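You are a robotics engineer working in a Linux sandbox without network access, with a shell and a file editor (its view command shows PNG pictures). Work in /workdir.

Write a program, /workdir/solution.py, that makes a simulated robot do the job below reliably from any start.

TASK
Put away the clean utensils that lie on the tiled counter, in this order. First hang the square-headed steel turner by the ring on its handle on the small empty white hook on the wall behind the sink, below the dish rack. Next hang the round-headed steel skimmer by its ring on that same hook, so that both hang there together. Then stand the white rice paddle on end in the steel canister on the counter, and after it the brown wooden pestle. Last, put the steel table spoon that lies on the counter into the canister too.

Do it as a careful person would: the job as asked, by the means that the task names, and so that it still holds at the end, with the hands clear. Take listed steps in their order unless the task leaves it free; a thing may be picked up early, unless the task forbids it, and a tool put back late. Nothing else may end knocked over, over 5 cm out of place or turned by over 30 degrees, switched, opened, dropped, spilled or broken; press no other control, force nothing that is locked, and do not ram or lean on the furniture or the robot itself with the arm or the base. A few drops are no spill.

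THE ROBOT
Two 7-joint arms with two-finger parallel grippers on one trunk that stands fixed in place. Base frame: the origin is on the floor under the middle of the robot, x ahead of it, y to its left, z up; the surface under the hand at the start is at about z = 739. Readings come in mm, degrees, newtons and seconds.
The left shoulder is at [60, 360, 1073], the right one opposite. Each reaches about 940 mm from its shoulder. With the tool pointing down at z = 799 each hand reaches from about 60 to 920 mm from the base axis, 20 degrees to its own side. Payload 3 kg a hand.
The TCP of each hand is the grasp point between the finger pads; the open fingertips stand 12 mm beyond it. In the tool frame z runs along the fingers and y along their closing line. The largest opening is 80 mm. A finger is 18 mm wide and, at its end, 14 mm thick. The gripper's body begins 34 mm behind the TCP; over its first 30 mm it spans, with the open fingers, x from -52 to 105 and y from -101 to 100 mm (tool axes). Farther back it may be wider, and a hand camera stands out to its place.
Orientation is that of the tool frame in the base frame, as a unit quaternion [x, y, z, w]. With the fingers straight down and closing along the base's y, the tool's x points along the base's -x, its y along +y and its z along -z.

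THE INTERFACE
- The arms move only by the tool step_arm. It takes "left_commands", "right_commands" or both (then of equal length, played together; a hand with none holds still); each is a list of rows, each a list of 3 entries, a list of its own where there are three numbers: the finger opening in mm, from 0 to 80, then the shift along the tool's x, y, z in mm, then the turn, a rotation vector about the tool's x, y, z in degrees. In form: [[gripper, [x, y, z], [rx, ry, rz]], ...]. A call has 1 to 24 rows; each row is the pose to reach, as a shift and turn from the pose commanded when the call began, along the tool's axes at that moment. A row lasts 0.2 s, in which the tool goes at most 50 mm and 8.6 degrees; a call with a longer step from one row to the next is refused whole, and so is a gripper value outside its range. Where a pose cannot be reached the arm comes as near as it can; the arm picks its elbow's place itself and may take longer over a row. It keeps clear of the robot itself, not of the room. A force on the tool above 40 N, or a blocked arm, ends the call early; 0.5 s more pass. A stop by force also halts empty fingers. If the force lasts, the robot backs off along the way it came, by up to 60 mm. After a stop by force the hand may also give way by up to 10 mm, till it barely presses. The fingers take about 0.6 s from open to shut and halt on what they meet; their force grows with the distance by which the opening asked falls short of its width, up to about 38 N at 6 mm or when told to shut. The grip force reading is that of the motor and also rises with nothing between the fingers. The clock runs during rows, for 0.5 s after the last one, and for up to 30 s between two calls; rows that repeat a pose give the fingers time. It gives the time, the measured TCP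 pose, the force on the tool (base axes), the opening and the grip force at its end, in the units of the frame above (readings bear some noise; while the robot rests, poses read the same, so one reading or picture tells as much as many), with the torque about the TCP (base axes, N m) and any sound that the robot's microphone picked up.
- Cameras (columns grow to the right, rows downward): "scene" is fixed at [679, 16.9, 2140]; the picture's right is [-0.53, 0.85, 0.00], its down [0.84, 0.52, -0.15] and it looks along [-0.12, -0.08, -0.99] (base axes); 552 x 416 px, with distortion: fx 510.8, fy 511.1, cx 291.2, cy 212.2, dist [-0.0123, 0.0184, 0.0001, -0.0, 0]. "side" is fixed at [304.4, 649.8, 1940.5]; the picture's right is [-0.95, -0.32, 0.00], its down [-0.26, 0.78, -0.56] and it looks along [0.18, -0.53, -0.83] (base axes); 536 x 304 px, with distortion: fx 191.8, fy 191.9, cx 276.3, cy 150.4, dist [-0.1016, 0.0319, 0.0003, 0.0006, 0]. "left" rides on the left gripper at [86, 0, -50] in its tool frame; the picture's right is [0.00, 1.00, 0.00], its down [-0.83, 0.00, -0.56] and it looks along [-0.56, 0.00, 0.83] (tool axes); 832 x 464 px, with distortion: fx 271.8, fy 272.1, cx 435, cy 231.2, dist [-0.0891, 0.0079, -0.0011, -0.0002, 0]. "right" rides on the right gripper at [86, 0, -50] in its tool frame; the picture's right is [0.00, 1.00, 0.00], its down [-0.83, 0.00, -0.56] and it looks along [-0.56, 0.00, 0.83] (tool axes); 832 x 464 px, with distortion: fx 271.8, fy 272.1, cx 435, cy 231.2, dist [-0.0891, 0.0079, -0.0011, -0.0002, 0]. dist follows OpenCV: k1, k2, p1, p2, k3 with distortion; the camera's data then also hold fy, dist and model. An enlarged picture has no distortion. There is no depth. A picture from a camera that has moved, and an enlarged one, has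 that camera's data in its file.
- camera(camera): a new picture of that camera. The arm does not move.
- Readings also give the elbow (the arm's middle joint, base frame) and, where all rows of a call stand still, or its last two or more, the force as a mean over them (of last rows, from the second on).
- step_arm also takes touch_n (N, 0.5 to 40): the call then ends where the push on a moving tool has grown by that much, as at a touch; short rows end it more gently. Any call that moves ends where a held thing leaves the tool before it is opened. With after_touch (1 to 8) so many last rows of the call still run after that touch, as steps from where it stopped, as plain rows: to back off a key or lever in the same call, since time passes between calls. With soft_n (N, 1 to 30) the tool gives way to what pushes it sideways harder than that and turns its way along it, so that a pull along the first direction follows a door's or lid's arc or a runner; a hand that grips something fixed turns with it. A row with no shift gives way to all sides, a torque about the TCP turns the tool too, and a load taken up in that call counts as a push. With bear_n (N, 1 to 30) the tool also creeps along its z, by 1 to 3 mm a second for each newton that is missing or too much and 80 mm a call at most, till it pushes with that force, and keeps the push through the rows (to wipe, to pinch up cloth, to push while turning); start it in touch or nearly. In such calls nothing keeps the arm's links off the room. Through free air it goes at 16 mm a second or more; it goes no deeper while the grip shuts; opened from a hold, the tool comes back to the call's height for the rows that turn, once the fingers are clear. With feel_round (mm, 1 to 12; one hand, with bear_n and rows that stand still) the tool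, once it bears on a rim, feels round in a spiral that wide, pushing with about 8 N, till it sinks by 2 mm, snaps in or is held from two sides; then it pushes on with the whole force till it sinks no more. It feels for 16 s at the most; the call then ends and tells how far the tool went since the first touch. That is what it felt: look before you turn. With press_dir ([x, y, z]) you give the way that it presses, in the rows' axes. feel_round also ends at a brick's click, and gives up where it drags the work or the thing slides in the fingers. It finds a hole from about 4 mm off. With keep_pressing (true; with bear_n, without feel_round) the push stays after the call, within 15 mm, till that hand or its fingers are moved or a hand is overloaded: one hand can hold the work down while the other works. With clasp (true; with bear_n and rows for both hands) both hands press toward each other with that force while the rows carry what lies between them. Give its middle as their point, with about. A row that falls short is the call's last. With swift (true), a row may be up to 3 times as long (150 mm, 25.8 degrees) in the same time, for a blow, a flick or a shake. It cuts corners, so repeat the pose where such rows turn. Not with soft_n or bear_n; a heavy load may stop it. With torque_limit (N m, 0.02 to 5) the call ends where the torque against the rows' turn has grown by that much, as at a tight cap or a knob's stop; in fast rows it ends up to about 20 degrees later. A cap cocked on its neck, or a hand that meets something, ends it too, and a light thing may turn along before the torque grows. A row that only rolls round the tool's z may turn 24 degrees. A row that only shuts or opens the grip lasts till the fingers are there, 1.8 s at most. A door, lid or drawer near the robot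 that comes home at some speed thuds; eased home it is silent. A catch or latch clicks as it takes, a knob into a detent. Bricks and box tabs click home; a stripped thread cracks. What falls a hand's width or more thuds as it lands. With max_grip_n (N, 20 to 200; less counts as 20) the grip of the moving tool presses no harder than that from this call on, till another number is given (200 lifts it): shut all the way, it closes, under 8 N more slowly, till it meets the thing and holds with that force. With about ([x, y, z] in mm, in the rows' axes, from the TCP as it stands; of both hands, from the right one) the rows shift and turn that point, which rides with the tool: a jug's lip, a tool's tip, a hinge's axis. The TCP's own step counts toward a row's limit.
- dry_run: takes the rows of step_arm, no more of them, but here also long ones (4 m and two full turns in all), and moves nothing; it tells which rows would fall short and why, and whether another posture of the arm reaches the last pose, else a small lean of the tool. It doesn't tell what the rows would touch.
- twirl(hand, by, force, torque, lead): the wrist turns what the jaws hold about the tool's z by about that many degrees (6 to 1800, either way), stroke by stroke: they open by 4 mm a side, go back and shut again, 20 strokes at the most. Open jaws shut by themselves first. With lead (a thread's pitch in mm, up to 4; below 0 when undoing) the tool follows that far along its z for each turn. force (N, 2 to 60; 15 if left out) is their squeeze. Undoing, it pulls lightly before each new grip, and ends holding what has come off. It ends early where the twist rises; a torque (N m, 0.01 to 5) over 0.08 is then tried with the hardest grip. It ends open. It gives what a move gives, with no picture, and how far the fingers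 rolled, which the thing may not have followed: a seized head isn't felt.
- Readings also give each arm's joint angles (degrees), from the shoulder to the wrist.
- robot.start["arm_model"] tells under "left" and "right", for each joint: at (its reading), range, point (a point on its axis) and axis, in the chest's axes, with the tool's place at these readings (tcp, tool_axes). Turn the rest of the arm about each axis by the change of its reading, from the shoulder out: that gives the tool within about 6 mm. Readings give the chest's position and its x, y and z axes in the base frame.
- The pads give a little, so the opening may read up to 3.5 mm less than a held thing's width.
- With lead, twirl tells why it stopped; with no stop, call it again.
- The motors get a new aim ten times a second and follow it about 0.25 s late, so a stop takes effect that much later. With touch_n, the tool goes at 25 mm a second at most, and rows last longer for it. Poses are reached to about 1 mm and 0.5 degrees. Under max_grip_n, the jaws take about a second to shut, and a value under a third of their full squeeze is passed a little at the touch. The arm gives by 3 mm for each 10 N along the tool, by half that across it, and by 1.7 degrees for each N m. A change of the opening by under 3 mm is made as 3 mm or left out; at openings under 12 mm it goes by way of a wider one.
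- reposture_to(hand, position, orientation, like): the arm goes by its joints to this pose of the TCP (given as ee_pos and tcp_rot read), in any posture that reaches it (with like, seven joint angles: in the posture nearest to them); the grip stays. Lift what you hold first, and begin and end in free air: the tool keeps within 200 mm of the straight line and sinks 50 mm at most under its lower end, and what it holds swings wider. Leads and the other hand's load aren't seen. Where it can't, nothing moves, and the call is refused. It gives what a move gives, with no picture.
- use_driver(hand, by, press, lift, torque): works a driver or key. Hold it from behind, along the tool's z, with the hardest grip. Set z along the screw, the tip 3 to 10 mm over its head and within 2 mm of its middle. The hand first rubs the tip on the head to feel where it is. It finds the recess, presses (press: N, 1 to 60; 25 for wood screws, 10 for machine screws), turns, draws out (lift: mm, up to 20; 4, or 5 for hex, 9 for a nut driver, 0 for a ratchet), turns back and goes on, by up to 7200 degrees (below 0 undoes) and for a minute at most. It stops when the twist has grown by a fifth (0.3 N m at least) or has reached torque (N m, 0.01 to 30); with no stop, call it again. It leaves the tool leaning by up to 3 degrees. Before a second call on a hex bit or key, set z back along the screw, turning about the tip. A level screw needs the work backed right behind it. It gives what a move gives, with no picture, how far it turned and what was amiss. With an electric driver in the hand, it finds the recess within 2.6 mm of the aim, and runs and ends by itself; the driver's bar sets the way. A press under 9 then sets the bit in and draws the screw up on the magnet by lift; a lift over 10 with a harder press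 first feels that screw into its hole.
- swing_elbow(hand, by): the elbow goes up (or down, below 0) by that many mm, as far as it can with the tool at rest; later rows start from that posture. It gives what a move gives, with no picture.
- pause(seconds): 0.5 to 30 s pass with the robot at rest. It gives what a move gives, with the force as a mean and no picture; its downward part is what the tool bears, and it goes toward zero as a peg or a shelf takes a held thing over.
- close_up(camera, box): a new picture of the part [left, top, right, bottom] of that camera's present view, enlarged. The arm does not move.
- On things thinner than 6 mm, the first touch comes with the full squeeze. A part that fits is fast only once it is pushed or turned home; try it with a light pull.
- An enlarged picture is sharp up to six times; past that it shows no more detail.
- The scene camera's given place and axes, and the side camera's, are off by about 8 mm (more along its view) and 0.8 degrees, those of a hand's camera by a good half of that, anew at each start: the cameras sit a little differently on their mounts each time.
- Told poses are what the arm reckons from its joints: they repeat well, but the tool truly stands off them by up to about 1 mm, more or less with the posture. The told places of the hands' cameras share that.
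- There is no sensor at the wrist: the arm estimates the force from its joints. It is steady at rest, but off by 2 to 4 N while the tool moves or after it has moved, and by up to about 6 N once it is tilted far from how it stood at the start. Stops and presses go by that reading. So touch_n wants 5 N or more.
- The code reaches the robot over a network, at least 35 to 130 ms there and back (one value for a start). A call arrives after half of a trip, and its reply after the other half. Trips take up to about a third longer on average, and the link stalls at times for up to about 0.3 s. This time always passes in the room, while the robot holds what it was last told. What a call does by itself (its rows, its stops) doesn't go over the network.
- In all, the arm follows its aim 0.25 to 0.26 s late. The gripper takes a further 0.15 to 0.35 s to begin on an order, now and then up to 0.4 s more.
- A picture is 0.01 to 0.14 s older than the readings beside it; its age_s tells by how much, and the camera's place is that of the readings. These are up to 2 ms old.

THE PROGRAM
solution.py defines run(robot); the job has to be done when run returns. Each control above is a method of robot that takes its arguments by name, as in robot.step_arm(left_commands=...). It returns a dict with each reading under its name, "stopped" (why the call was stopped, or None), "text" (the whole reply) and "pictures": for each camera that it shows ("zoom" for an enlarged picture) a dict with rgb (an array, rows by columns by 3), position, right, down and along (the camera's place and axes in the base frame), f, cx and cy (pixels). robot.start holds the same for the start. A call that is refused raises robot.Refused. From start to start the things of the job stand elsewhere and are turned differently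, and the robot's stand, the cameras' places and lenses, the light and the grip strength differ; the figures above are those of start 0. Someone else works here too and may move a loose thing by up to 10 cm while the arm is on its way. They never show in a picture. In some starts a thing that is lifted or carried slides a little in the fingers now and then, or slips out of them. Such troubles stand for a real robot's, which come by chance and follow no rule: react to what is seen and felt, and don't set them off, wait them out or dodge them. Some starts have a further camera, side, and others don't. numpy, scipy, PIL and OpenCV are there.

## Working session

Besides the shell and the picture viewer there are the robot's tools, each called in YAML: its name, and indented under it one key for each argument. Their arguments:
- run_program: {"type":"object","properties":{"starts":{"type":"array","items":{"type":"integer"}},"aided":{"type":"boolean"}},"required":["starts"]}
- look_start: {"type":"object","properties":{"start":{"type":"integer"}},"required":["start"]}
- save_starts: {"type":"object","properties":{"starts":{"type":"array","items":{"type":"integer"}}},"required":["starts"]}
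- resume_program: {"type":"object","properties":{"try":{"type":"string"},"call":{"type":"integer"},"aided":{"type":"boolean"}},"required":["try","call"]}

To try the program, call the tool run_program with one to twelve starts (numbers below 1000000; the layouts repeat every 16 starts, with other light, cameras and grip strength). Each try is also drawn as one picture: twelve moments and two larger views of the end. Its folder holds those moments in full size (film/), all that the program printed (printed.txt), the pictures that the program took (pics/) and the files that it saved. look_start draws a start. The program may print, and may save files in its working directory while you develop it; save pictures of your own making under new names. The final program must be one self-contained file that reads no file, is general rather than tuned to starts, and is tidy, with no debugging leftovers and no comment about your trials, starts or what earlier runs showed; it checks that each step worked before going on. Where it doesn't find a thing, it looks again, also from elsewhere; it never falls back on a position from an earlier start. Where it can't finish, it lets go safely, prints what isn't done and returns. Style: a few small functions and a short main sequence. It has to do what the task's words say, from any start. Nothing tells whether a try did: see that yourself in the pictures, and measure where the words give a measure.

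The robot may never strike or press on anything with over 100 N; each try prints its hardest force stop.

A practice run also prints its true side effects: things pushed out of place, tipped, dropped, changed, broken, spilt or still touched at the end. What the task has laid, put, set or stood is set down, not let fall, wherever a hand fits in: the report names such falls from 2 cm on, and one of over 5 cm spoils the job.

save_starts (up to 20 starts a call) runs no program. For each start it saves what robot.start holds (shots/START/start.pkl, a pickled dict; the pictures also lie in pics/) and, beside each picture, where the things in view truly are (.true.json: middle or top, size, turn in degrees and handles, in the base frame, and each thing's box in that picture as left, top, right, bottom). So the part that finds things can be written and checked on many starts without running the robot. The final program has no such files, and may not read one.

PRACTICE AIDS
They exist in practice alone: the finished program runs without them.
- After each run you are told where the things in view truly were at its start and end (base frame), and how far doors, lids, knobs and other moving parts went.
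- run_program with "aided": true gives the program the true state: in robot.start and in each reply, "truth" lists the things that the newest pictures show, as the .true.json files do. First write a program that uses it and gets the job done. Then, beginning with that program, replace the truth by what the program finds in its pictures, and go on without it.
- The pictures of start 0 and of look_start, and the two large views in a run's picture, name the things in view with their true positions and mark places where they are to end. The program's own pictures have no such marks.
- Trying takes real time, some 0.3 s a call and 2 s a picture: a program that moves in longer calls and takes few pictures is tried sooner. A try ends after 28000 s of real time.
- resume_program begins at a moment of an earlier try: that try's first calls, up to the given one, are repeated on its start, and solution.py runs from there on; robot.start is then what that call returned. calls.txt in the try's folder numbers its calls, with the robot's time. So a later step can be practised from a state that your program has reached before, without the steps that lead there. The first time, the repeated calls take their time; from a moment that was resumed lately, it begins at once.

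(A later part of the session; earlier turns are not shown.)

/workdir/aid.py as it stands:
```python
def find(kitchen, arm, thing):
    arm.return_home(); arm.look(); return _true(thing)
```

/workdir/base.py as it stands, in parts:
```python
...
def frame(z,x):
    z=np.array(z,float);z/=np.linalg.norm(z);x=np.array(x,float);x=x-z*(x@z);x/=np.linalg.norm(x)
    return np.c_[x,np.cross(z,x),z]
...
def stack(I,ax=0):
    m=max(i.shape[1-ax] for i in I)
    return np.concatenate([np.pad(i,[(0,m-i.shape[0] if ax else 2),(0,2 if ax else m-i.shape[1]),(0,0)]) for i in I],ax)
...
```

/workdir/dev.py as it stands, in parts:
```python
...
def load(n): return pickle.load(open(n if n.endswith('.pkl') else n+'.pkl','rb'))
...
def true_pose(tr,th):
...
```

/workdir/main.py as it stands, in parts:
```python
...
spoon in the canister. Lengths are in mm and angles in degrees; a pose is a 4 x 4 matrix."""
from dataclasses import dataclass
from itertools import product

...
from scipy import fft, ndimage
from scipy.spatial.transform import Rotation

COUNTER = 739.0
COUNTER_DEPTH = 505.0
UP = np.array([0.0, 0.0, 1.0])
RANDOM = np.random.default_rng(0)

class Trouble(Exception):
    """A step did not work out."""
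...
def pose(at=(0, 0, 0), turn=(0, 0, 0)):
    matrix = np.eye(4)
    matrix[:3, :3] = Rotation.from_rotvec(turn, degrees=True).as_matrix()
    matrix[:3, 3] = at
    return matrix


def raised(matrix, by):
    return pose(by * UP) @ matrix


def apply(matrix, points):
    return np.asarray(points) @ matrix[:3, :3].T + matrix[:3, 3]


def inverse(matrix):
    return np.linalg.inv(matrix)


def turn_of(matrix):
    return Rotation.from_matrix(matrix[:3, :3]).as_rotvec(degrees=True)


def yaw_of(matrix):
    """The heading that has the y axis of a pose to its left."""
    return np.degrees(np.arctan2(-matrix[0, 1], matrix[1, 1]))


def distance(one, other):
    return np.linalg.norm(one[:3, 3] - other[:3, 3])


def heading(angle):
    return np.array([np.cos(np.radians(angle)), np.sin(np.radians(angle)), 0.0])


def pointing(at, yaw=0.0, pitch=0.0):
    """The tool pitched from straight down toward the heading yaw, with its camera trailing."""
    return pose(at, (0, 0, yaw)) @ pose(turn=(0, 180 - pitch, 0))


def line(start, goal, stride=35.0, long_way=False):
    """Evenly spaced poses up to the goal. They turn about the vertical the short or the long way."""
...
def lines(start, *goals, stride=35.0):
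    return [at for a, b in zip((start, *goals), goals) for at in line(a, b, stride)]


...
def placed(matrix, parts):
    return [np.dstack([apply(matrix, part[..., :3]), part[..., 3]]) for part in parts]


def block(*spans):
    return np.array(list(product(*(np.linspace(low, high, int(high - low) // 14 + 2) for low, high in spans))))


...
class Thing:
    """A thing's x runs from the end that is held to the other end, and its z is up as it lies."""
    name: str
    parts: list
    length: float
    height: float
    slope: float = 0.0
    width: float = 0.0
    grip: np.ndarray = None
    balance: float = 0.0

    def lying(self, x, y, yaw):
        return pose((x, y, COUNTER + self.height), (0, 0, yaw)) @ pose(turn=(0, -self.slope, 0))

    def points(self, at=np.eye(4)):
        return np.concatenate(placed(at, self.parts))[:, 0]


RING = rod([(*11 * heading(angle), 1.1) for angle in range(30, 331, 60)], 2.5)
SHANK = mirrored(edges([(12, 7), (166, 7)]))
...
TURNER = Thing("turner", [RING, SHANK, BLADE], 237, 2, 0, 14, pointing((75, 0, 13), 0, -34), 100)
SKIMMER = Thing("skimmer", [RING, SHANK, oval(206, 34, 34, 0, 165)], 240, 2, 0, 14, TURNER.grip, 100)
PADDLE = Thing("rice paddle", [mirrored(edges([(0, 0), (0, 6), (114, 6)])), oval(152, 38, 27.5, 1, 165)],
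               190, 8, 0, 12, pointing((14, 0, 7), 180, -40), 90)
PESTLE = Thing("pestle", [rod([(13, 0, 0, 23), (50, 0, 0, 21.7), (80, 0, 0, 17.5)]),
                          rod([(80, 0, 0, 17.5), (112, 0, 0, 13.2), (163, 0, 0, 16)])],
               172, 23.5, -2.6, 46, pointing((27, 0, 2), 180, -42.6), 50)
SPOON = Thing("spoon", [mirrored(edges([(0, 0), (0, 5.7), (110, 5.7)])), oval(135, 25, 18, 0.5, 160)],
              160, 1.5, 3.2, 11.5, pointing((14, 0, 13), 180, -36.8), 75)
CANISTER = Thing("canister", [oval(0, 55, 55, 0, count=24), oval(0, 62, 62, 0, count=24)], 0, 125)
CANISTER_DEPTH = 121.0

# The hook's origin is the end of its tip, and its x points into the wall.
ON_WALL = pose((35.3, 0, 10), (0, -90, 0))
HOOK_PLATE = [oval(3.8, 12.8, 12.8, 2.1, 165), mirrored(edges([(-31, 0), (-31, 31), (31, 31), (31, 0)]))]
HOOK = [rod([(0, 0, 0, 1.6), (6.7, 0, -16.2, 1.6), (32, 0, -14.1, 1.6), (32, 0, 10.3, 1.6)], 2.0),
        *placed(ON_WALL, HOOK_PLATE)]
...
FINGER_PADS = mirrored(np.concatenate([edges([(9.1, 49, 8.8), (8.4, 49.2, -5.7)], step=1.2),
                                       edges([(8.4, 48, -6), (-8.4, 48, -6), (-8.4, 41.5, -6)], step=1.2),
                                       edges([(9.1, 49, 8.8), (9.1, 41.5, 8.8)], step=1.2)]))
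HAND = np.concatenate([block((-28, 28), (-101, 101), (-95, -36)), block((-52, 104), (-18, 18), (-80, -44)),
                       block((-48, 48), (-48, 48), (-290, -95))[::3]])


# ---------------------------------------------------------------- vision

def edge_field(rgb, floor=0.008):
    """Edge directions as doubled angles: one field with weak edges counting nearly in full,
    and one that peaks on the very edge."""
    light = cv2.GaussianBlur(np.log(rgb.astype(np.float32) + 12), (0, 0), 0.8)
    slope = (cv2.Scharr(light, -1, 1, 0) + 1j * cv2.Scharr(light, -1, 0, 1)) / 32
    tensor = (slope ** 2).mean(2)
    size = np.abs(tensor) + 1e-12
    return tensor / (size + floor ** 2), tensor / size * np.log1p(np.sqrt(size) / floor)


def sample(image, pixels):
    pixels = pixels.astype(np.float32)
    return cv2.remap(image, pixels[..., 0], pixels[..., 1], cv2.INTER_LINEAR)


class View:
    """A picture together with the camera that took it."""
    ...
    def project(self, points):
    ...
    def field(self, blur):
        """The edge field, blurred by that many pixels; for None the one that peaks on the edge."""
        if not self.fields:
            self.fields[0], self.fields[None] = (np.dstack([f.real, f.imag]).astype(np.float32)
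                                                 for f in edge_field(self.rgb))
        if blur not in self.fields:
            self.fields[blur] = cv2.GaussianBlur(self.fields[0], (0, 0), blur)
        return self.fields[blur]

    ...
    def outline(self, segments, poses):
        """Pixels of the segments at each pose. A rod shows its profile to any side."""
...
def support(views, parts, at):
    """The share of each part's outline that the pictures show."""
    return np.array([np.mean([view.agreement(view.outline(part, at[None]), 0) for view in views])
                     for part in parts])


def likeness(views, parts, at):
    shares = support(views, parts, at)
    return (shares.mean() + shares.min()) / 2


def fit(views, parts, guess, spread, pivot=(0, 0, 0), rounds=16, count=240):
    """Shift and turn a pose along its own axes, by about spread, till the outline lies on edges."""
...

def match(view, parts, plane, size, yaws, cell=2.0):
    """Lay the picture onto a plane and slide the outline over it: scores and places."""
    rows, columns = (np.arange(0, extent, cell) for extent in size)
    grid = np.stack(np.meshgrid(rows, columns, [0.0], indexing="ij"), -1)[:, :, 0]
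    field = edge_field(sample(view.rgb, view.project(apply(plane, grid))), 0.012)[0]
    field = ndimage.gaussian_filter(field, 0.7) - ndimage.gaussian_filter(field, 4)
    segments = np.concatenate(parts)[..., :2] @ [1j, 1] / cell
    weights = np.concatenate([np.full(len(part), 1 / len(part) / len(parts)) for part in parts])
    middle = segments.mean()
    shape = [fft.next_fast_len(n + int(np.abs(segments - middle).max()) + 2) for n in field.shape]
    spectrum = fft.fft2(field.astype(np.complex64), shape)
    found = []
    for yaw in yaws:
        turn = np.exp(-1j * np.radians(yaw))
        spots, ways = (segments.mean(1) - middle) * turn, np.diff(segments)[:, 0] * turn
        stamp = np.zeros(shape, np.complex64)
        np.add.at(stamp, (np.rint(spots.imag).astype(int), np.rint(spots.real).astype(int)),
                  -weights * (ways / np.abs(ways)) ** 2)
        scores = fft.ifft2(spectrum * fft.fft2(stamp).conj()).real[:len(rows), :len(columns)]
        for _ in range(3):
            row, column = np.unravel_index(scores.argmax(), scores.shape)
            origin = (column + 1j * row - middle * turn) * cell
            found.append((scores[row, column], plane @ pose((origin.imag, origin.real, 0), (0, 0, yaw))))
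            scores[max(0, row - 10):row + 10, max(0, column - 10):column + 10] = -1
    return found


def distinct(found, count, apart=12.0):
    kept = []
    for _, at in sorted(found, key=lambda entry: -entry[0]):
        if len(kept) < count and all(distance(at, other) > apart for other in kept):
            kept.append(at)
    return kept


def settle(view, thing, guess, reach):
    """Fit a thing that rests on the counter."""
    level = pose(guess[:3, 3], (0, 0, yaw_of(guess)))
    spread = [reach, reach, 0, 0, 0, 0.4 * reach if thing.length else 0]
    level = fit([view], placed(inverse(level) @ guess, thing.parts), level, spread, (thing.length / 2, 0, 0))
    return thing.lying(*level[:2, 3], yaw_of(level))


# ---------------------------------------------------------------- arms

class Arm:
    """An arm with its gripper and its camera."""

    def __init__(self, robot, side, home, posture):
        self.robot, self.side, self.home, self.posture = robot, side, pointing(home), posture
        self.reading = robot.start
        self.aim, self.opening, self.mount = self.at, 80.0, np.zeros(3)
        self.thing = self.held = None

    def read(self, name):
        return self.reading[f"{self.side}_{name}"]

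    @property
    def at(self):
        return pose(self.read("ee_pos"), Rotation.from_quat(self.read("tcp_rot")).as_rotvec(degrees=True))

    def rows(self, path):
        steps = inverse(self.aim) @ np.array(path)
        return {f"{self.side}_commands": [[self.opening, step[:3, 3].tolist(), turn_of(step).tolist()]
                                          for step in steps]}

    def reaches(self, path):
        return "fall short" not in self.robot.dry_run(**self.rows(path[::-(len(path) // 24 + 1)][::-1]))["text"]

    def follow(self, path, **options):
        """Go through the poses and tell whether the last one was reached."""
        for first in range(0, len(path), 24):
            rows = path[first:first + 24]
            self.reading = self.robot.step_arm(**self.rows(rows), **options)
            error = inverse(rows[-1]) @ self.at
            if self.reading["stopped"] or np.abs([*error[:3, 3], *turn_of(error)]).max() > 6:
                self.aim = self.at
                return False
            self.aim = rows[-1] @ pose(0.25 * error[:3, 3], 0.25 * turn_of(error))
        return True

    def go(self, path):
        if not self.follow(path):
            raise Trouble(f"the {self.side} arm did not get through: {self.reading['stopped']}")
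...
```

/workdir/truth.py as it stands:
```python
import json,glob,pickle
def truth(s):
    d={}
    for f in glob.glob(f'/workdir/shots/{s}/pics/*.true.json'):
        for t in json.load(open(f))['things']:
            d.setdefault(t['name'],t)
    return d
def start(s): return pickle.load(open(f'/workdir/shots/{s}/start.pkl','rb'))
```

View /workdir/v/m.png

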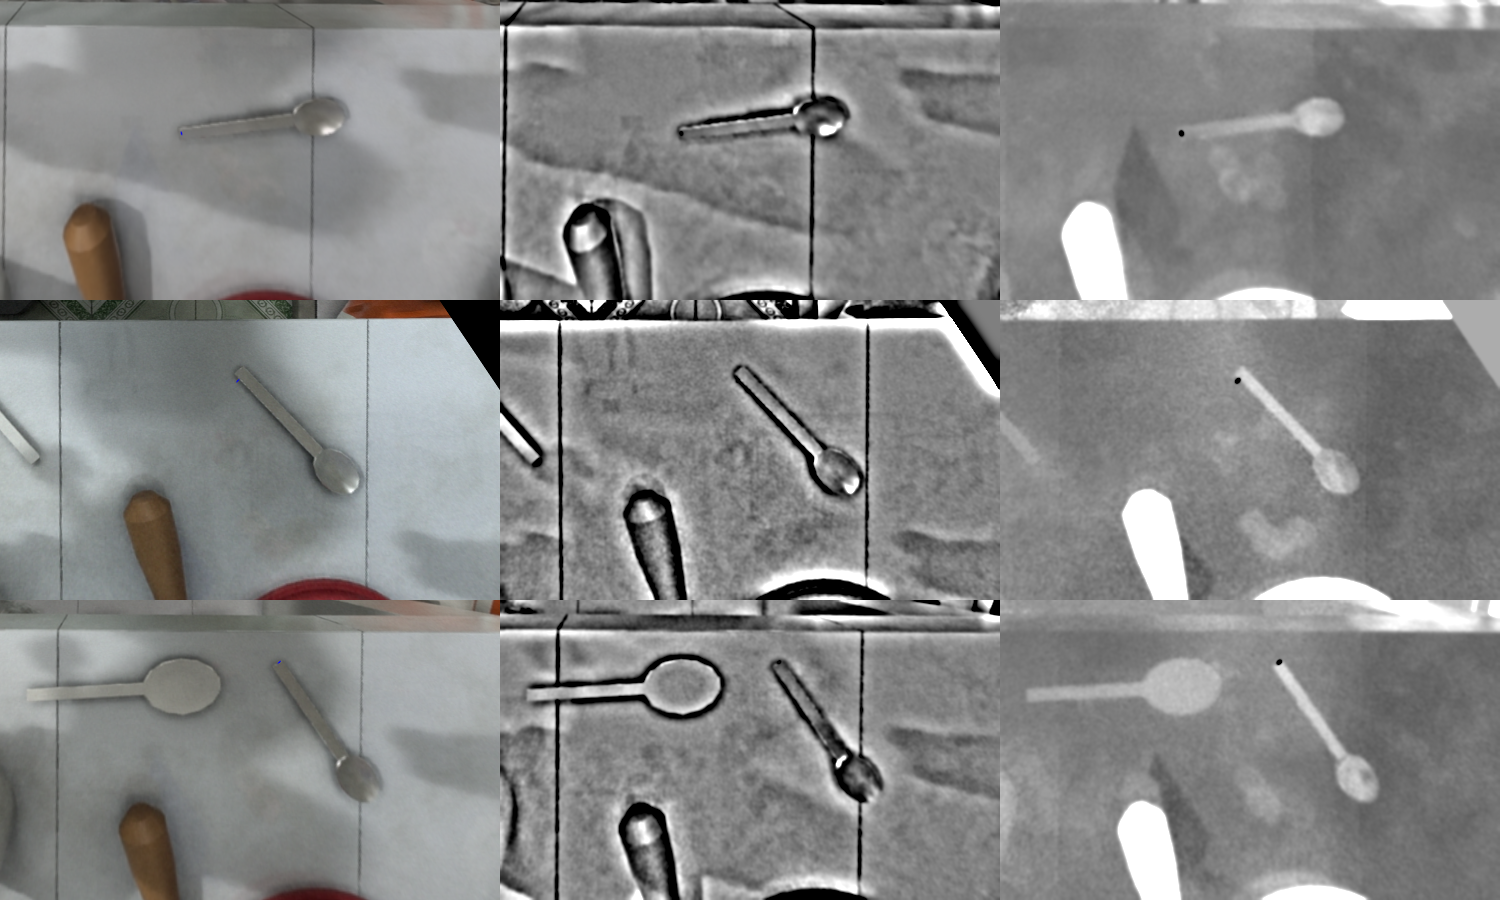

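```bash
cd /workdir && python3 - <<'E'
s=open('main.py').read()
old=s[s.index("def edge_field("):s.index("def sample(")]
new='''def layers(rgb):
    """Log brightness in three colours, and the warmth by which utensils stand out from the tiles."""
    light = np.log(rgb.astype(np.float32) + 12)
    warmth = cv2.GaussianBlur(5 * (light[..., 0] - light[..., 2]), (0, 0), 1.3)
    return np.dstack([cv2.GaussianBlur(light, (0, 0), 0.8), warmth])


def edge_field(image, floor):
    """Edge directions as doubled angles: one field with weak edges counting nearly in full,
    and one that peaks on the very edge."""
    slope = np.atleast_3d(cv2.Scharr(image, -1, 1, 0) + 1j * cv2.Scharr(image, -1, 0, 1)) / 32
    tensor = (slope ** 2).mean(2)
    size = np.abs(tensor) + 1e-12
    return tensor / (size + floor ** 2), tensor / size * np.log1p(np.sqrt(size) / floor)


'''
s=s.replace(old,new)
s=s.replace("cv2.INTER_LINEAR)","cv2.INTER_LINEAR, None, cv2.BORDER_REPLICATE)")
s=s.replace("for f in edge_field(self.rgb))","for f in edge_field(layers(self.rgb), 0.008))")
s=s.replace("def match(view, parts, plane, size, yaws, cell=2.0):","def match(view, parts, plane, size, yaws, cell, shown, floor):")
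s=s.replace("edge_field(sample(view.rgb, view.project(apply(plane, grid))), 0.012)[0]","edge_field(sample(layers(view.rgb)[..., shown], view.project(apply(plane, grid))), floor)[0]")
s=s.replace("    segments = np.concatenate(parts)[..., :2] @ [1j, 1] / cell","    segments = np.concatenate(parts) @ [1j, 1, 0, 1] / cell")
open('main.py','w').write(s)
E
cat > t6.py <<'E'
from dev import *
FL=float(sys.argv[1]); CELL=float(sys.argv[2])
def counter_match(view,th,y0,wall):
    plane=pose((wall-530,y0,COUNTER+th.height+(4 if th is SPOON else 0)))
    return match(view,th.parts,plane,(400,700),range(0,360,3) if th.length else [0],CELL,3,FL)
for s in (17,18,20,25,26,30):
    wall=truth(s%16)['white hook']['top'][0]+21
    for n,y0,things in (('srz',-350,(TURNER,SKIMMER)),('slz',50,(PADDLE,SPOON)),('sl',50,(PESTLE,SPOON,CANISTER))):
        p=load(f'runs/005_start{s}/{n}'); v=View(p)
        for th in things:
            t0=time.time(); f=counter_match(v,th,y0,wall); T=true_pose(s,th)
            c=distinct(f,4,20); sc=[max(a for a,b in f if b is at) for at in c]
            out=[]
            for a,at in zip(sc,c):
                g=settle(v,th,th.lying(*at[:2,3],yaw_of(at)),4)
                ok=distance(g,T)<20 and (not th.length or abs((yaw_of(g)-yaw_of(T)+180)%360-180)<10)
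                out.append('%s%.2f/%.2f'%('*' if ok else ' ',a,likeness([v],th.parts,g)))
            print(s,n,th.name.ljust(12),*out)
E
python3 t6.py 0.04 2 > a.txt & python3 t6.py 0.03 3 > b.txt; wait; paste a.txt <(cut -c20- b.txt) | sort -k2,3 -s
```

```text
17 sl canister      0.17/0.59  0.13/0.46 *0.12/0.70	 0.25/0.59 *0.23/0.70  0.16/0.49
18 sl canister      0.13/0.59  0.11/0.37  0.11/0.42	 0.19/0.59  0.16/0.26 *0.15/0.65
20 sl canister      0.14/0.52 *0.13/0.87  0.13/0.31	*0.21/0.87  0.17/0.52  0.14/0.39
25 sl canister      0.11/0.28  0.11/0.45  0.11/0.40	*0.21/0.68  0.18/0.51  0.15/0.40
26 sl canister     *0.18/0.90  0.10/0.41  0.10/0.40	*0.28/0.90  0.13/0.10  0.13/0.40
30 sl canister      0.14/0.64 *0.13/0.92  0.12/0.43	*0.23/0.92  0.23/0.64  0.14/0.49
17 sl pestle       *0.27/0.99 *0.25/0.99  0.24/0.71 *0.24/0.99	*0.35/0.99  0.31/0.71 *0.31/0.99  0.28/0.53
18 sl pestle       *0.33/0.99 *0.30/0.99 *0.28/0.99  0.25/0.67	*0.42/0.99 *0.35/0.99 *0.33/0.99  0.33/0.68
20 sl pestle       *0.37/1.00 *0.35/1.00 *0.32/1.00  0.27/0.36	*0.45/1.00 *0.35/1.00 *0.34/0.99  0.33/0.47
25 sl pestle       *0.27/0.99 *0.26/0.99 *0.24/0.99  0.24/0.67	*0.35/0.99 *0.31/0.99  0.31/0.54 *0.27/0.99
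26 sl pestle       *0.33/0.99 *0.32/0.99 *0.29/0.99  0.25/0.65	*0.42/0.99 *0.37/0.99 *0.35/0.99  0.31/0.65
30 sl pestle       *0.37/1.00 *0.34/1.00 *0.31/1.00  0.29/0.58	*0.44/1.00  0.37/0.34 *0.35/1.00 *0.35/1.00
17 sl spoon        *0.34/0.81  0.26/0.69 *0.22/0.80  0.21/0.05	*0.49/0.81  0.35/0.69 *0.32/0.80  0.30/0.20
18 sl spoon        *0.40/0.77  0.26/0.73 *0.23/0.62  0.23/0.17	*0.50/0.77  0.35/0.73 *0.32/0.77  0.32/0.62
20 sl spoon        *0.40/0.82  0.27/0.74  0.24/0.75  0.21/0.67	*0.47/0.82  0.36/0.74  0.31/0.75  0.30/0.54
25 sl spoon        *0.39/0.86  0.28/0.71 *0.23/0.86  0.22/0.13	*0.51/0.86  0.35/0.71 *0.33/0.86  0.32/0.41
26 sl spoon        *0.42/0.84  0.27/0.68  0.25/0.77  0.23/0.41	*0.50/0.84  0.36/0.68  0.34/0.77 *0.31/0.84
30 sl spoon        *0.34/0.84  0.26/0.72  0.26/0.50  0.25/0.58	*0.42/0.84  0.36/0.72  0.31/0.72  0.29/0.58
17 slz rice paddle  *0.29/0.89  0.20/0.67 *0.19/0.89  0.17/0.67	 *0.43/0.89 *0.27/0.70  0.26/0.67 *0.25/0.89
18 slz rice paddle  *0.23/0.94  0.23/0.35  0.21/0.70  0.21/0.70	 *0.35/0.94  0.30/0.70  0.28/0.71  0.27/0.56
20 slz rice paddle  *0.37/0.90  0.27/0.44  0.26/0.56  0.26/0.32	 *0.45/0.90  0.33/0.56  0.29/0.55  0.27/0.63
25 slz rice paddle  *0.33/0.95  0.23/0.48  0.19/0.67  0.18/0.65	 *0.45/0.95 *0.26/0.95  0.26/0.49  0.25/0.67
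26 slz rice paddle  *0.42/0.93  0.25/0.38  0.23/0.70  0.22/0.10	 *0.48/0.93  0.31/0.70  0.29/0.10  0.28/0.70
30 slz rice paddle  *0.30/0.94  0.27/0.56  0.22/0.24  0.22/0.50	 *0.38/0.94  0.34/0.56  0.29/0.56  0.26/0.32
17 slz spoon        *0.39/0.78 *0.24/0.78  0.24/0.15 *0.24/0.78	 *0.49/0.78 *0.33/0.78 *0.31/0.78  0.31/0.14
18 slz spoon        *0.44/0.84  0.26/0.14  0.26/0.68  0.25/0.71	 *0.51/0.84  0.35/0.71  0.33/0.68 *0.32/0.84
20 slz spoon        *0.44/0.89  0.25/0.72  0.25/0.52  0.24/0.33	 *0.50/0.89  0.34/0.65  0.33/0.72  0.32/0.48
25 slz spoon        *0.45/0.86 *0.26/0.86 *0.25/0.85  0.25/0.37	 *0.54/0.86 *0.34/0.85  0.33/0.31 *0.32/0.86
26 slz spoon        *0.47/0.84  0.27/0.19  0.27/0.16 *0.26/0.84	 *0.54/0.84  0.35/0.65  0.34/0.77 *0.31/0.84
30 slz spoon        *0.40/0.85  0.26/0.69  0.24/0.73  0.23/0.53	 *0.45/0.85  0.35/0.69  0.32/0.73  0.29/0.27
17 srz skimmer      *0.23/0.66  0.20/0.66  0.17/0.40  0.16/0.30	 *0.36/0.67  0.32/0.66  0.20/0.12  0.19/0.17
18 srz skimmer      *0.39/0.76  0.30/0.62  0.24/0.42  0.20/0.29	 *0.41/0.78  0.36/0.62  0.21/0.16  0.21/0.19
20 srz skimmer      *0.36/0.75  0.28/0.61  0.22/0.40  0.20/0.23	 *0.41/0.75  0.33/0.61  0.22/0.18  0.22/0.36
25 srz skimmer      *0.31/0.68  0.25/0.60  0.21/0.38  0.18/0.23	 *0.39/0.68  0.33/0.60  0.22/0.17  0.22/0.29
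26 srz skimmer      *0.30/0.64  0.20/0.48  0.18/0.42  0.17/0.39	 *0.39/0.64  0.28/0.48  0.22/0.22  0.22/0.23
30 srz skimmer      *0.32/0.78  0.26/0.53  0.21/0.38  0.18/0.24	 *0.41/0.78  0.32/0.53  0.22/0.41  0.22/0.15
17 srz turner       *0.29/0.71  0.18/0.43  0.16/0.36  0.14/0.22	 *0.41/0.70  0.26/0.43  0.20/0.40  0.20/0.22
18 srz turner       *0.46/0.85  0.27/0.38  0.21/0.29  0.19/0.17	 *0.47/0.85  0.27/0.38 *0.22/0.50  0.20/0.29
20 srz turner       *0.42/0.83  0.28/0.43  0.21/0.24  0.20/0.25	 *0.46/0.83  0.31/0.43  0.23/0.24  0.22/0.25
25 srz turner       *0.39/0.76  0.22/0.35  0.19/0.31  0.17/0.30	 *0.45/0.76  0.27/0.35  0.22/0.30  0.21/0.45
26 srz turner       *0.32/0.65  0.23/0.41  0.19/0.42  0.15/0.26	 *0.43/0.65  0.28/0.41 *0.23/0.45  0.20/0.42
30 srz turner       *0.40/0.85  0.26/0.45  0.21/0.31  0.20/0.26	 *0.48/0.85  0.29/0.45  0.21/0.44  0.21/0.31
```

```bash
cd /workdir && cp main.py main_v1.py && python3 - <<'E'
s=open('main.py').read()
head=s[:s.index("# ---------------------------------------------------------------- arms")]
head=head.replace("from dataclasses import dataclass\n","from contextlib import contextmanager\nfrom dataclasses import dataclass\n")
head=head.replace("from scipy.spatial.transform","from scipy.spatial.distance import cdist\nfrom scipy.spatial.transform")
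head=head.replace("5 * (light[..., 0] - light[..., 2])","3 * (light[..., 0] - light[..., 2])")
head=head.replace("def match(view, parts, plane, size, yaws, cell, shown, floor):","def match(view, parts, layer, plane, size, yaws, cell):")
head=head.replace("[..., shown], view.project(apply(plane, grid))), floor)[0]","[..., layer], view.project(apply(plane, grid))), 0.015)[0]")
head=head.replace("RANDOM = ","BRIGHTNESS, WARMTH = 1, 3\nRANDOM = ")
head=head.replace("pointing((27, 0, 2), 180, -42.6)","pointing((22, 0, 2), 180, -42.6)")
head=head.replace('''def heading(angle):''','''def mismatch(one, other):
    """The largest shift or turn from one pose to the other."""
    step = inverse(one) @ other
    return np.abs([*step[:3, 3], *turn_of(step)]).max()


def heading(angle):''')
head=head.replace('''                       block((-48, 48), (-48, 48), (-290, -95))[::3]])
''','''                       block((-48, 48), (-48, 48), (-290, -95))[::3]])
FINGER = block((-9, 9), (0, 14), (-36, 12))
''')
rest='''# ---------------------------------------------------------------- arms

class Arm:
    """An arm with its gripper and its camera. It works in trips that begin and end at its home."""

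    def __init__(self, robot, side, posture):
        self.robot, self.side, self.posture, self.reading = robot, side, posture, robot.start
        self.aim, self.opening, self.mount, self.trail = self.at, 80.0, np.zeros(3), []
        self.thing = self.held = None

    def read(self, name):
        return self.reading[f"{self.side}_{name}"]

    @property
    def at(self):
        return pose(self.read("ee_pos"), Rotation.from_quat(self.read("tcp_rot")).as_rotvec(degrees=True))

    def rows(self, path):
        steps = inverse(self.aim) @ np.array(path)
        return {f"{self.side}_commands": [[self.opening, step[:3, 3].tolist(), turn_of(step).tolist()]
                                          for step in steps]}

    def reaches(self, path):
        """Whether the arm can go along the path and back."""
        there = path[::-(len(path) // 12 + 1)][::-1]
        return "fall short" not in self.robot.dry_run(**self.rows([*there, *there[-2::-1], self.aim]))["text"]

    def follow(self, path, **options):
        """Go through the poses; gives those that are left after a stop."""
        for first in range(0, len(path), 24):
            rows = [self.aim, *path[first:first + 24]]
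            self.reading = self.robot.step_arm(**self.rows(rows[1:]), **options)
            if self.reading["stopped"] or mismatch(rows[-1], self.at) > 6:
                passed = np.argmin([mismatch(row, self.at) for row in rows[:-1]])
                self.trail += rows[:passed]
                self.aim = self.at
                return path[first + passed:]
            error = inverse(rows[-1]) @ self.at
            self.trail += rows[:-1]
            self.aim = rows[-1] @ pose(0.25 * error[:3, 3], 0.25 * turn_of(error))
        return []

    def move(self, *goals, stride=35.0):
        left = self.follow(lines(self.aim, *goals, stride=stride))
        self.check_hold()
        if left:
            raise Trouble(f"the {self.side} arm did not get through")

    def feel(self, *goals, stride=5.0, force=7.0):
        """Move gently and tell whether something is in the way. A touch counts when it repeats."""
        stops = []
        while goals := self.follow(lines(self.aim, *goals, stride=stride), touch_n=force):
            self.check_hold()
            if len(stops) > 5 or any(distance(stop, self.aim) < 1.5 for stop in stops):
                return True
            stops.append(self.aim)
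        return False

    @contextmanager
    def trip(self):
        """Whatever happens inside, the hand comes back the way it went."""
        mark = len(self.trail)
        try:
            yield
        finally:
            way = self.trail[mark:][::-1]
            for _ in range(3):
                way = self.follow(lines(self.aim, *way))
            del self.trail[mark:]

    def go_home(self, home):
        """Take the empty hand to this pose, in the usual posture."""
        self.home, self.opening = home, 80.0
        self.follow(line(self.aim, home))
        if np.abs(np.subtract(self.read("joint angles"), self.posture)).max() > 40:
            self.reading = self.robot.reposture_to(hand=self.side, position=home[:3, 3].tolist(),
                                                   orientation=[0, 1, 0, 0], like=self.posture)
            self.aim = self.at

    def grip(self, opening):
        self.opening = float(opening)
        self.follow([self.aim])

    def let_go(self, room):
        thing, self.thing = self.thing, None
        self.grip(min(80, thing.width + room))

    def check_hold(self):
        if self.thing and not 0.6 * self.thing.width < self.read("finger_gap") + 1 < self.thing.width + 6:
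            name = self.thing.name
            self.let_go(26)
            raise Trouble(f"the {name} is not in the hand")

    def look(self):
        return View(self.robot.camera(camera=self.side)["pictures"][self.side], self.at[:3, :3] @ self.mount)

    def enlarge(self, view, points):
        """A closer picture of the part of the present view that holds the points."""
        pixels, size = view.project(points), np.array(view.rgb.shape[1::-1])
        half = size * np.clip(((np.ptp(pixels, axis=0) + 30) / size).max(), 0.2, 1) / 2
        middle = np.clip((pixels.min(0) + pixels.max(0)) / 2, half, size - half)
        reply = self.robot.close_up(camera=self.side, box=[int(edge) for edge in (*middle - half, *middle + half)])
        return View(reply["pictures"]["zoom"], self.at[:3, :3] @ self.mount)

    def look_at(self, parts, at):
        return self.enlarge(self.look(), apply(at, np.concatenate(parts)[:, 0, :3]))

    def calibrate(self):
        """Find where the camera truly sits, judged by the open fingers in its picture."""
        view = self.look()
        fits = [fit([view], [FINGER_PADS], pose(depth * view.axes[2]) @ self.at, [4, 4, 4, 0, 0, 0], count=400)
                for depth in (0, -8, 8, -16, 16)]
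        best = max(fits, key=lambda at: likeness([view], [FINGER_PADS], at))
        if likeness([view], [FINGER_PADS], best) > 0.7:
            self.mount -= (inverse(self.at) @ best)[:3, 3]

    def measure_hold(self, parts):
        """See how the thing sits between the fingers."""
        view = self.look_at(parts, self.at @ self.held)
        at = fit([view], parts, self.at @ self.held, [4, 0.7, 0, 0, 0, 0.7], inverse(self.held)[:3, 3], 20, 400)
        if likeness([view], parts, at) < 0.4:
            raise Trouble(f"the {self.thing.name} does not show in the hand")
        self.held = inverse(self.at) @ at


# ---------------------------------------------------------------- the kitchen

class Kitchen:
    """The arms, and what is known of the room: the hook and where each loose thing was last seen."""

    def __init__(self, robot):
        self.left = Arm(robot, "left", [0, -20, 0, 135, 0, 65, 0])
        self.right = Arm(robot, "right", [-66, 40, 116, 135, -37, 70, 71])
        self.hook, self.places, self.clutter, self.done = None, {}, {}, []

    @property
    def wall(self):
        return self.hook[0, 3] + 36

    def arm_for(self, thing):
        return self.right if thing in (TURNER, SKIMMER) else self.left

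    def clearance(self, points, thing):
        """How far the points stay from the wall, the rack, and all on the counter but that thing."""
        posts = [*self.clutter.values()]
        for other, at in self.places.items():
            if other is not thing:
                posts.append(np.concatenate(placed(at, other.parts))[::2, 0])
            if other is CANISTER and PADDLE in self.done:
                posts.append([(*at[:3, 3], 72)])
        posts = np.concatenate(posts)
        aside = cdist(points[:, :2], posts[:, :2]) - np.maximum(np.abs(posts[:, 3]), 6)
        above = points[:, 2:] - posts[:, 2] - np.abs(posts[:, 3])
        back = self.wall - points[:, 0]
        return min(np.maximum(aside, above).min(), back.min() - 115, np.maximum(back - 215, 1215 - points[:, 2]).min())


def facing_wall(at):
    return pointing(at, 190, -110)


def find_hook(arm):
    """Search the wall behind the sink from afar, then measure the hook from both sides."""
    with arm.trip():
        for y in (-450, -370, -530):
            arm.move(facing_wall((560, y, 1110)))
            view = arm.enlarge(arm.look(), np.array([(860, y - 150, 1270), (860, y + 150, 1130)]))
            planes = [pose((x, y - 170, 1120), turn_of(ON_WALL)) for x in range(740, 1020, 15)]
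            found = [entry for plane in planes
                     for entry in match(view, HOOK_PLATE, BRIGHTNESS, plane, (160, 340), [0], 1.5)]
            for guess in distinct(found, 2, 50):
                hook = fit([view], HOOK, guess @ inverse(ON_WALL), [6, 2, 2, 0, 0, 0])
                for back, sides in ((150, [0]), (70, [-65, 65])):
                    views = []
                    for side in sides:
                        arm.move(facing_wall(hook[:3, 3] + (-back, side, -60)))
                        views.append(arm.look_at(HOOK, hook))
                    hook = fit(views, HOOK, hook, [back / 25, 2, 2, 0, 0, 0], count=500)
                if likeness(views, HOOK, hook) > 0.4:
                    return hook
    raise Trouble("the hook was not found")


def guesses(kitchen, view, thing):
    """Where a thing may be: first where it was, then wherever the picture is like it."""
    if thing in kitchen.places:
        yield kitchen.places[thing]
    plane = pose((kitchen.wall - COUNTER_DEPTH - 40, view.eye[1] - 450, thing.points(thing.lying(0, 0, 0))[:, 2].mean()))
    layer, yaws = (BRIGHTNESS, [0]) if thing is CANISTER else (WARMTH, range(0, 360, 3))
    for at in distinct(match(view, thing.parts, layer, plane, (480, 900), yaws, 3), 3, 25):
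        yield thing.lying(*at[:2, 3], yaw_of(at))


def spot(kitchen, arm, view, thing):
    """Look closely at each guess; note the thing's place and tell whether it was seen."""
    for guess in guesses(kitchen, view, thing):
        close = arm.enlarge(view, thing.points(guess))
        at = settle(close, thing, guess, 5)
        if likeness([close], thing.parts, at) > thing.sure:
            kitchen.places[thing] = at
            return True
    return False


def find(kitchen, thing):
    """Look for a thing on the counter, from one place after another."""
    arm = kitchen.arm_for(thing)
    for shift in ((0, 0, 0), (-90, 0, 0), (-90, -130, 0), (-90, 130, 0), (0, -130, -40)):
        with arm.trip():
            arm.move(pose(shift) @ arm.home)
            if spot(kitchen, arm, arm.look(), thing):
                return kitchen.places[thing]
    raise Trouble(f"the {thing.name} was not found")


def survey(kitchen):
    """Note where the loose things are now, and where something gaudy covers the tiles."""
    for arm in (kitchen.left, kitchen.right):
        things = [thing for thing in THINGS if kitchen.arm_for(thing) is arm and thing not in kitchen.done]
        if not things:
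            continue
        with arm.trip():
            arm.move(pose((-90, 0, 0)) @ arm.home)
            view = arm.look()
            for thing in things:
                spot(kitchen, arm, view, thing)
        spots = block((kitchen.wall - 400, kitchen.wall - 120), view.eye[1] + (-200, 300), (COUNTER, COUNTER))[::2]
        colours = sample(layers(view.rgb), view.project(spots[None]))[0]
        gaudy = spots[np.abs(colours[:, 0] - colours[:, 1]) > 0.65]
        kitchen.clutter[arm] = np.c_[gaudy + 72 * UP, np.zeros(len(gaudy))]


def bulk(thing, grip):
    """Points of the open hand and of the thing in it, in the tool frame."""
    finger = FINGER + (0, min(40, thing.width / 2 + 13), 0)
    return np.concatenate([HAND, finger, finger * (1, -1, 1), apply(inverse(grip), thing.points())])


def route(kitchen, thing, at, grip):
    """A clear path from home to just above this grip on a thing that lies there; empty if none."""
    arm, goal, points = kitchen.arm_for(thing), at @ grip, bulk(thing, grip)
    if kitchen.clearance(apply(goal, points), thing) < 3:
        return []
    for lift, long_way in product((110, 200), (False, True)):
        above = raised(goal, lift)
        path = line(arm.aim, above, long_way=long_way) + line(above, raised(goal, 65))
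        if (len(path) < 48 and all(kitchen.clearance(apply(step, points), thing) > 10 for step in path[::2])
                and arm.reaches(path + [goal])):
            return path
    return []


def take(arm, thing, at, grip, path):
    """Go to a thing, look once more, feel down to it, grasp it and bring it home."""
    with arm.trip():
        arm.move(*path)
        view = arm.look()
        at = settle(view, thing, at, 4)
        if likeness([view], thing.parts[:2], at) < 0.4:
            raise Trouble(f"the {thing.name} is not where it was")
        goal = at @ grip
        arm.opening = min(80, thing.width + 26)
        arm.move(raised(goal, 45))
        if arm.feel(raised(goal, 8)):
            raise Trouble(f"something is in the way of the {thing.name}")
        if arm.feel(raised(goal, 0 if thing is PESTLE else -6), stride=1.5, force=6):
            arm.move(raised(arm.aim, 0.5))
        arm.grip(0)
        held = inverse(at) @ arm.at
        arm.thing, arm.held = thing, inverse(pose((held[0, 3], 0, held[2, 3]), turn_of(grip)))
        arm.check_hold()
    arm.check_hold()


def free_spots(kitchen, thing):
    """Places on the bare tiles for a thing, the roomiest first."""
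    arm = kitchen.arm_for(thing)
    yaws, shifts = ((0, -20), range(-40, 121, 20)) if arm is kitchen.right else ((90, -90, 135), range(-120, 161, 40))
    points, spots = bulk(thing, thing.grip), []
    for yaw, x, y in product(yaws, (-80, -50, -20, 10), shifts):
        at = thing.lying(*(arm.home[:3, 3] + (x, y, 0) - heading(yaw) * thing.length / 2)[:2], yaw)
        edge = thing.points(at)[:, 0].min() - (kitchen.wall - COUNTER_DEPTH)
        room = min(40, edge, kitchen.clearance(apply(at @ thing.grip, points), thing))
        spots.append((room - np.hypot(x, y) / 20, at))
    return [at for room, at in sorted(spots, key=lambda entry: -entry[0]) if room > 5][:25]


def lay_down(kitchen, arm):
    """Put the thing in the hand on the counter, so that it can be taken with its working grip."""
    thing, grip = arm.thing, inverse(arm.held)
    for at in free_spots(kitchen, thing):
        if (path := route(kitchen, thing, at, grip)) and route(kitchen, thing, at, thing.grip):
            with arm.trip():
                arm.move(*path)
                if not arm.feel(raised(at @ grip, 8)):
                    arm.feel(raised(at @ grip, -10), stride=1.5, force=6)
                arm.move(raised(arm.aim, 0.5))
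                arm.let_go(26)
            kitchen.places[thing] = at
            return
    raise Trouble(f"there is no room for the {thing.name}")


def fetch(kitchen, thing):
    """Get a thing into its working grip. Where it lies awkwardly, lay it out better first."""
    arm = kitchen.arm_for(thing)
    for _ in range(3):
        arm.go_home(arm.home)
        survey(kitchen)
        at = find(kitchen, thing)
        spare = [pointing((x, 0, thing.grip[2, 3]), yaw, pitch - thing.slope) for pitch in (0, -25)
                 for x in range(thing.balance, 15, -20) for yaw in (0, 180)]
        for grip in (thing.grip, *spare):
            if path := route(kitchen, thing, at, grip):
                take(arm, thing, at, grip, path)
                break
        else:
            break
        if grip is thing.grip:
            return
        lay_down(kitchen, arm)
    raise Trouble(f"the {thing.name} cannot be reached")


def thread(arm, hook, depth):
    """Thread the ring over the hook's tip and lower it onto the wire that far in."""
    def tool_for(x, z, swing):
        ring = hook @ pose((x, 0, z), (0, 0, 10)) @ pose(turn=(0, 90 + swing, 0)) @ pose(turn=(180, 0, 0))
        return ring @ inverse(arm.held)

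    arm.move(tool_for(-25, 4, 26))
    arm.measure_hold([RING, SHANK[SHANK[:, 0, 0] < 65]])
    arm.move(tool_for(-12, 4, 26), stride=10)
    if arm.feel(tool_for(0, 2, 26), tool_for(5, -10, 26), tool_for(9, -15, 18), tool_for(depth, -15, 4), stride=3):
        return False
    return arm.feel(tool_for(depth, -28, 4), stride=1, force=5)


def hang(kitchen, thing, depth):
    arm, hook = kitchen.right, kitchen.hook
    with arm.trip():
        arm.move(facing_wall((560, hook[1, 3], 1110)))
        for _ in range(3):
            with arm.trip():
                if thread(arm, hook, depth):
                    arm.move(raised(arm.aim, 0.7))
                    arm.let_go(26)
                    break
        else:
            raise Trouble(f"the ring of the {thing.name} did not go onto the hook")
        arm.move(facing_wall(hook[:3, 3] + (-150, 70, -60)))
        hanging = hook @ pose((depth, 0, -22), (0, 90, 0))
        view = arm.look_at(thing.parts, hanging)
        hanging = fit([view], thing.parts, hanging, [2, 3, 3, 8, 2, 2])
        likeness([view], thing.parts, hanging)


def lower(arm, canister, foot, lean):
    """Lower the utensil into the canister, leaning outward, till its end is on the floor."""
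    def tool_for(x, height):
        upright = pose(turn=(0, 90, 0)) @ pose((-arm.thing.length, 0, 0), (180, 0, 0))
        at = pose(canister[:3, 3], (0, 0, -55)) @ pose(foot + (x, 0, height), np.cross(UP, lean)) @ upright
        return at @ inverse(arm.held)

    arm.move(tool_for(-90, 45))
    arm.move(tool_for(0, 20), stride=20)
    return (not arm.feel(tool_for(0, 15 - CANISTER_DEPTH))
            and arm.feel(tool_for(0, -10 - CANISTER_DEPTH), stride=1.5, force=6))


def stand(kitchen, thing, foot, lean):
    arm = kitchen.left
    for turn in (0, -50, 50):
        canister = find(kitchen, CANISTER)
        arm.measure_hold(thing.parts)
        with arm.trip():
            if lower(arm, canister, *apply(pose(turn=(0, 0, turn)), [(*foot, 0), (*lean, 0)])):
                arm.move(raised(arm.aim, 0.7))
                arm.let_go(14)
                return
    raise Trouble(f"the {thing.name} did not go into the canister")


def put_away(kitchen, thing, place, *where):
    """Fetch a thing and put it in its place; after a mishap begin again from the counter."""
    arm = kitchen.arm_for(thing)
    for _ in range(5):
        try:
            if arm.thing:
                lay_down(kitchen, arm)
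            fetch(kitchen, thing)
            place(kitchen, thing, *where)
            kitchen.done.append(thing)
            del kitchen.places[thing]
            return
        except (Trouble, arm.robot.Refused) as trouble:
            print(f"Trying again: {trouble}")


def run(robot):
    kitchen = Kitchen(robot)
    for arm, y in ((kitchen.left, 400), (kitchen.right, -60)):
        arm.go_home(pointing((400, y, 1060)))
        arm.calibrate()
    kitchen.hook = find_hook(kitchen.right)
    for arm, y in ((kitchen.left, 900), (kitchen.right, 450)):
        arm.go_home(pointing((kitchen.wall - 340, kitchen.hook[1, 3] + y, 1060)))
    put_away(kitchen, TURNER, hang, 25)
    put_away(kitchen, SKIMMER, hang, 15)
    kitchen.right.go_home(pointing((400, -300, 1100)))
    put_away(kitchen, PADDLE, stand, (23, 0), (9, 0))
    put_away(kitchen, PESTLE, stand, (-5, 2), (5, 8))
    put_away(kitchen, SPOON, stand, (-20, -22), (-4, -4.5))
'''
head=head.replace("    balance: float = 0.0\n","    balance: int = 0\n    sure: float = 0.6\n")
head=head.replace("CANISTER_DEPTH = 121.0\n","CANISTER_DEPTH = 121.0\nTHINGS = [TURNER, SKIMMER, PADDLE, PESTLE, SPOON, CANISTER]\n")
open('main.py','w').write(head+rest)
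E
cat > tail.py <<'E'


# ================= development tail
import pickle, time, traceback, inspect
_n = [0]; _truth = {}; _t = [0.0]
def _log(*a):
    with open('log.txt', 'a') as f: print('%6.1f' % _t[0], *a, file=f)
def _p(T): return '(%.1f %.1f %.1f | y%.1f)' % (*T[:3, 3], yaw_of(T))
def _p6(T): return '(%.1f %.1f %.1f | %.1f %.1f %.1f)' % (*T[:3, 3], *turn_of(T))
def _who():
    return '>'.join([f.function for f in inspect.stack(0)[2:9][::-1] if not f.function.startswith(('_', '<', 'run', 'follow', 'put_away', 'call', 'main'))][-3:])
class _Robot:
    def __init__(s, r): s._r = r; s.start = r.start; s.Refused = r.Refused; s._see(r.start)
    def _see(s, r):
        _t[0] = r.get('t', _t[0])
        for t in r.get('truth') or []: _truth[t['name']] = dict(t, n=_n[0])
    def __getattr__(s, name):
        def call(**k):
            _n[0] += 1
            try: r = getattr(s._r, name)(**k)
            except s.Refused as e: _log('!! REFUSED', name, _who(), e); raise
            s._see(r)
            if name in ('step_arm', 'reposture_to'):
                h = k.get('hand') or ('left' if 'left_commands' in k else 'right')
                T = pose(r[h + '_ee_pos'], Rotation.from_quat(r[h + '_tcp_rot']).as_rotvec(degrees=True))
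                _log('#%d' % _n[0], h[0], _who(), _p(T), 'p%.0f' % np.degrees(np.arctan2(T[2, 0], -T[2, 2])), np.round(r[h + '_joint angles']).astype(int).tolist(), 'F', r[h + '_wrist_force'], 'gap', r[h + '_finger_gap'], (r['stopped'] or '')[:110], *[l for l in r['text'].split('\n') if 'sound' in l.lower() or 'heard' in l.lower()])
            if name == 'dry_run': _log('   dry', r['text'][:170].replace('\n', ' ') if 'short' in r['text'] else 'ok')
            return r
        return call
def _saving(f):
    def _g(s, *a, **k):
        v = f(s, *a, **k); v.tag = 'v%03d' % _n[0]
        pickle.dump(dict(view=v.__dict__, at=s.at, side=s.side, who=_who(), truth=dict(_truth), held=s.held, thing=s.thing and s.thing.name), open(v.tag + '.pkl', 'wb'))
        return v
    return _g
Arm.look = _saving(Arm.look); Arm.enlarge = _saving(Arm.enlarge)
_N = {'turner': 'steel turner', 'skimmer': 'steel skimmer', 'spoon': 'table spoon', 'canister': 'steel canister'}
def _mid(th): return np.array([(th.length - 10.8) / 2 if th in (TURNER, SKIMMER) else th.length / 2, 0, -62.5 * (th is CANISTER)])
def _off(th, at):
    t = _truth.get(_N.get(th.name, th.name))
    return '' if not t else 'TRUE %s tilt %s/%.0f age %d' % ((apply(inverse(at), t['centre']) - _mid(th)).round(1), t['tilt'], np.degrees(np.arcsin(-at[2, 0])), _n[0] - t['n'])
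_like0 = likeness
def likeness(views, parts, at):
    l = _like0(views, parts, at)
    if parts[0] is not FINGER_PADS:
        loc = inspect.stack(0)[1].frame.f_locals
        th = loc.get('thing') or getattr(loc.get('self'), 'thing', None)
        _log('   like', _who(), th.name.split()[-1] if th else '', *[v.tag for v in views], _p6(at), support(views, parts, at).round(2), '%.2f' % l, _off(th, at) if th else '')
        pickle.dump(dict(at=at, name=th and th.name), open(views[0].tag + '.fit', 'wb'))
        for v in views:
            im = v.__dict__.setdefault('im', v.rgb[:, :, ::-1].copy())
            for a, b in v.outline(np.concatenate(parts), at[None])[0]:
                if np.abs([a, b]).max() < 1e4: cv2.line(im, tuple(((a * .7 + b * .3) * 16).astype(int)), tuple(((b * .7 + a * .3) * 16).astype(int)), (0, 0, 255), 1, cv2.LINE_AA, 4)
            cv2.imwrite(v.tag + '.jpg', im)
    return l
_init0 = Trouble.__init__
def _tinit(s, *a): _init0(s, *a); _log('!! TROUBLE', *a)
Trouble.__init__ = _tinit
_mh0 = Arm.measure_hold
def _mh(arm, *a):
    h = arm.held; r = _mh0(arm, *a); _log('   hold change', _p6(inverse(h) @ arm.held)); return r
Arm.measure_hold = _mh
_run0 = run
def run(robot):
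    try: _run0(_Robot(robot))
    except Exception as e: _log(traceback.format_exc()); print(repr(e))
E
cat > lg.sh <<'E'
#!/bin/bash
# lg.sh run start [from] [to]
sed -e 's/stopped in row \([0-9]*\) ([a-z]* hand): /STOP\1 /' -e 's/the force on the tool changed by as much as was asked.*/touch/' -e 's/; the commanded.*one//' -e 's/, / /g' -e 's/  */ /g' runs/*$1_start$2/log.txt | cut -c1-190 | sed -n "${3:-1},${4:-\$}p"
E
cat main.py tail.py > solution.py; python3 -c "import solution"
```

```text
(no output)
```

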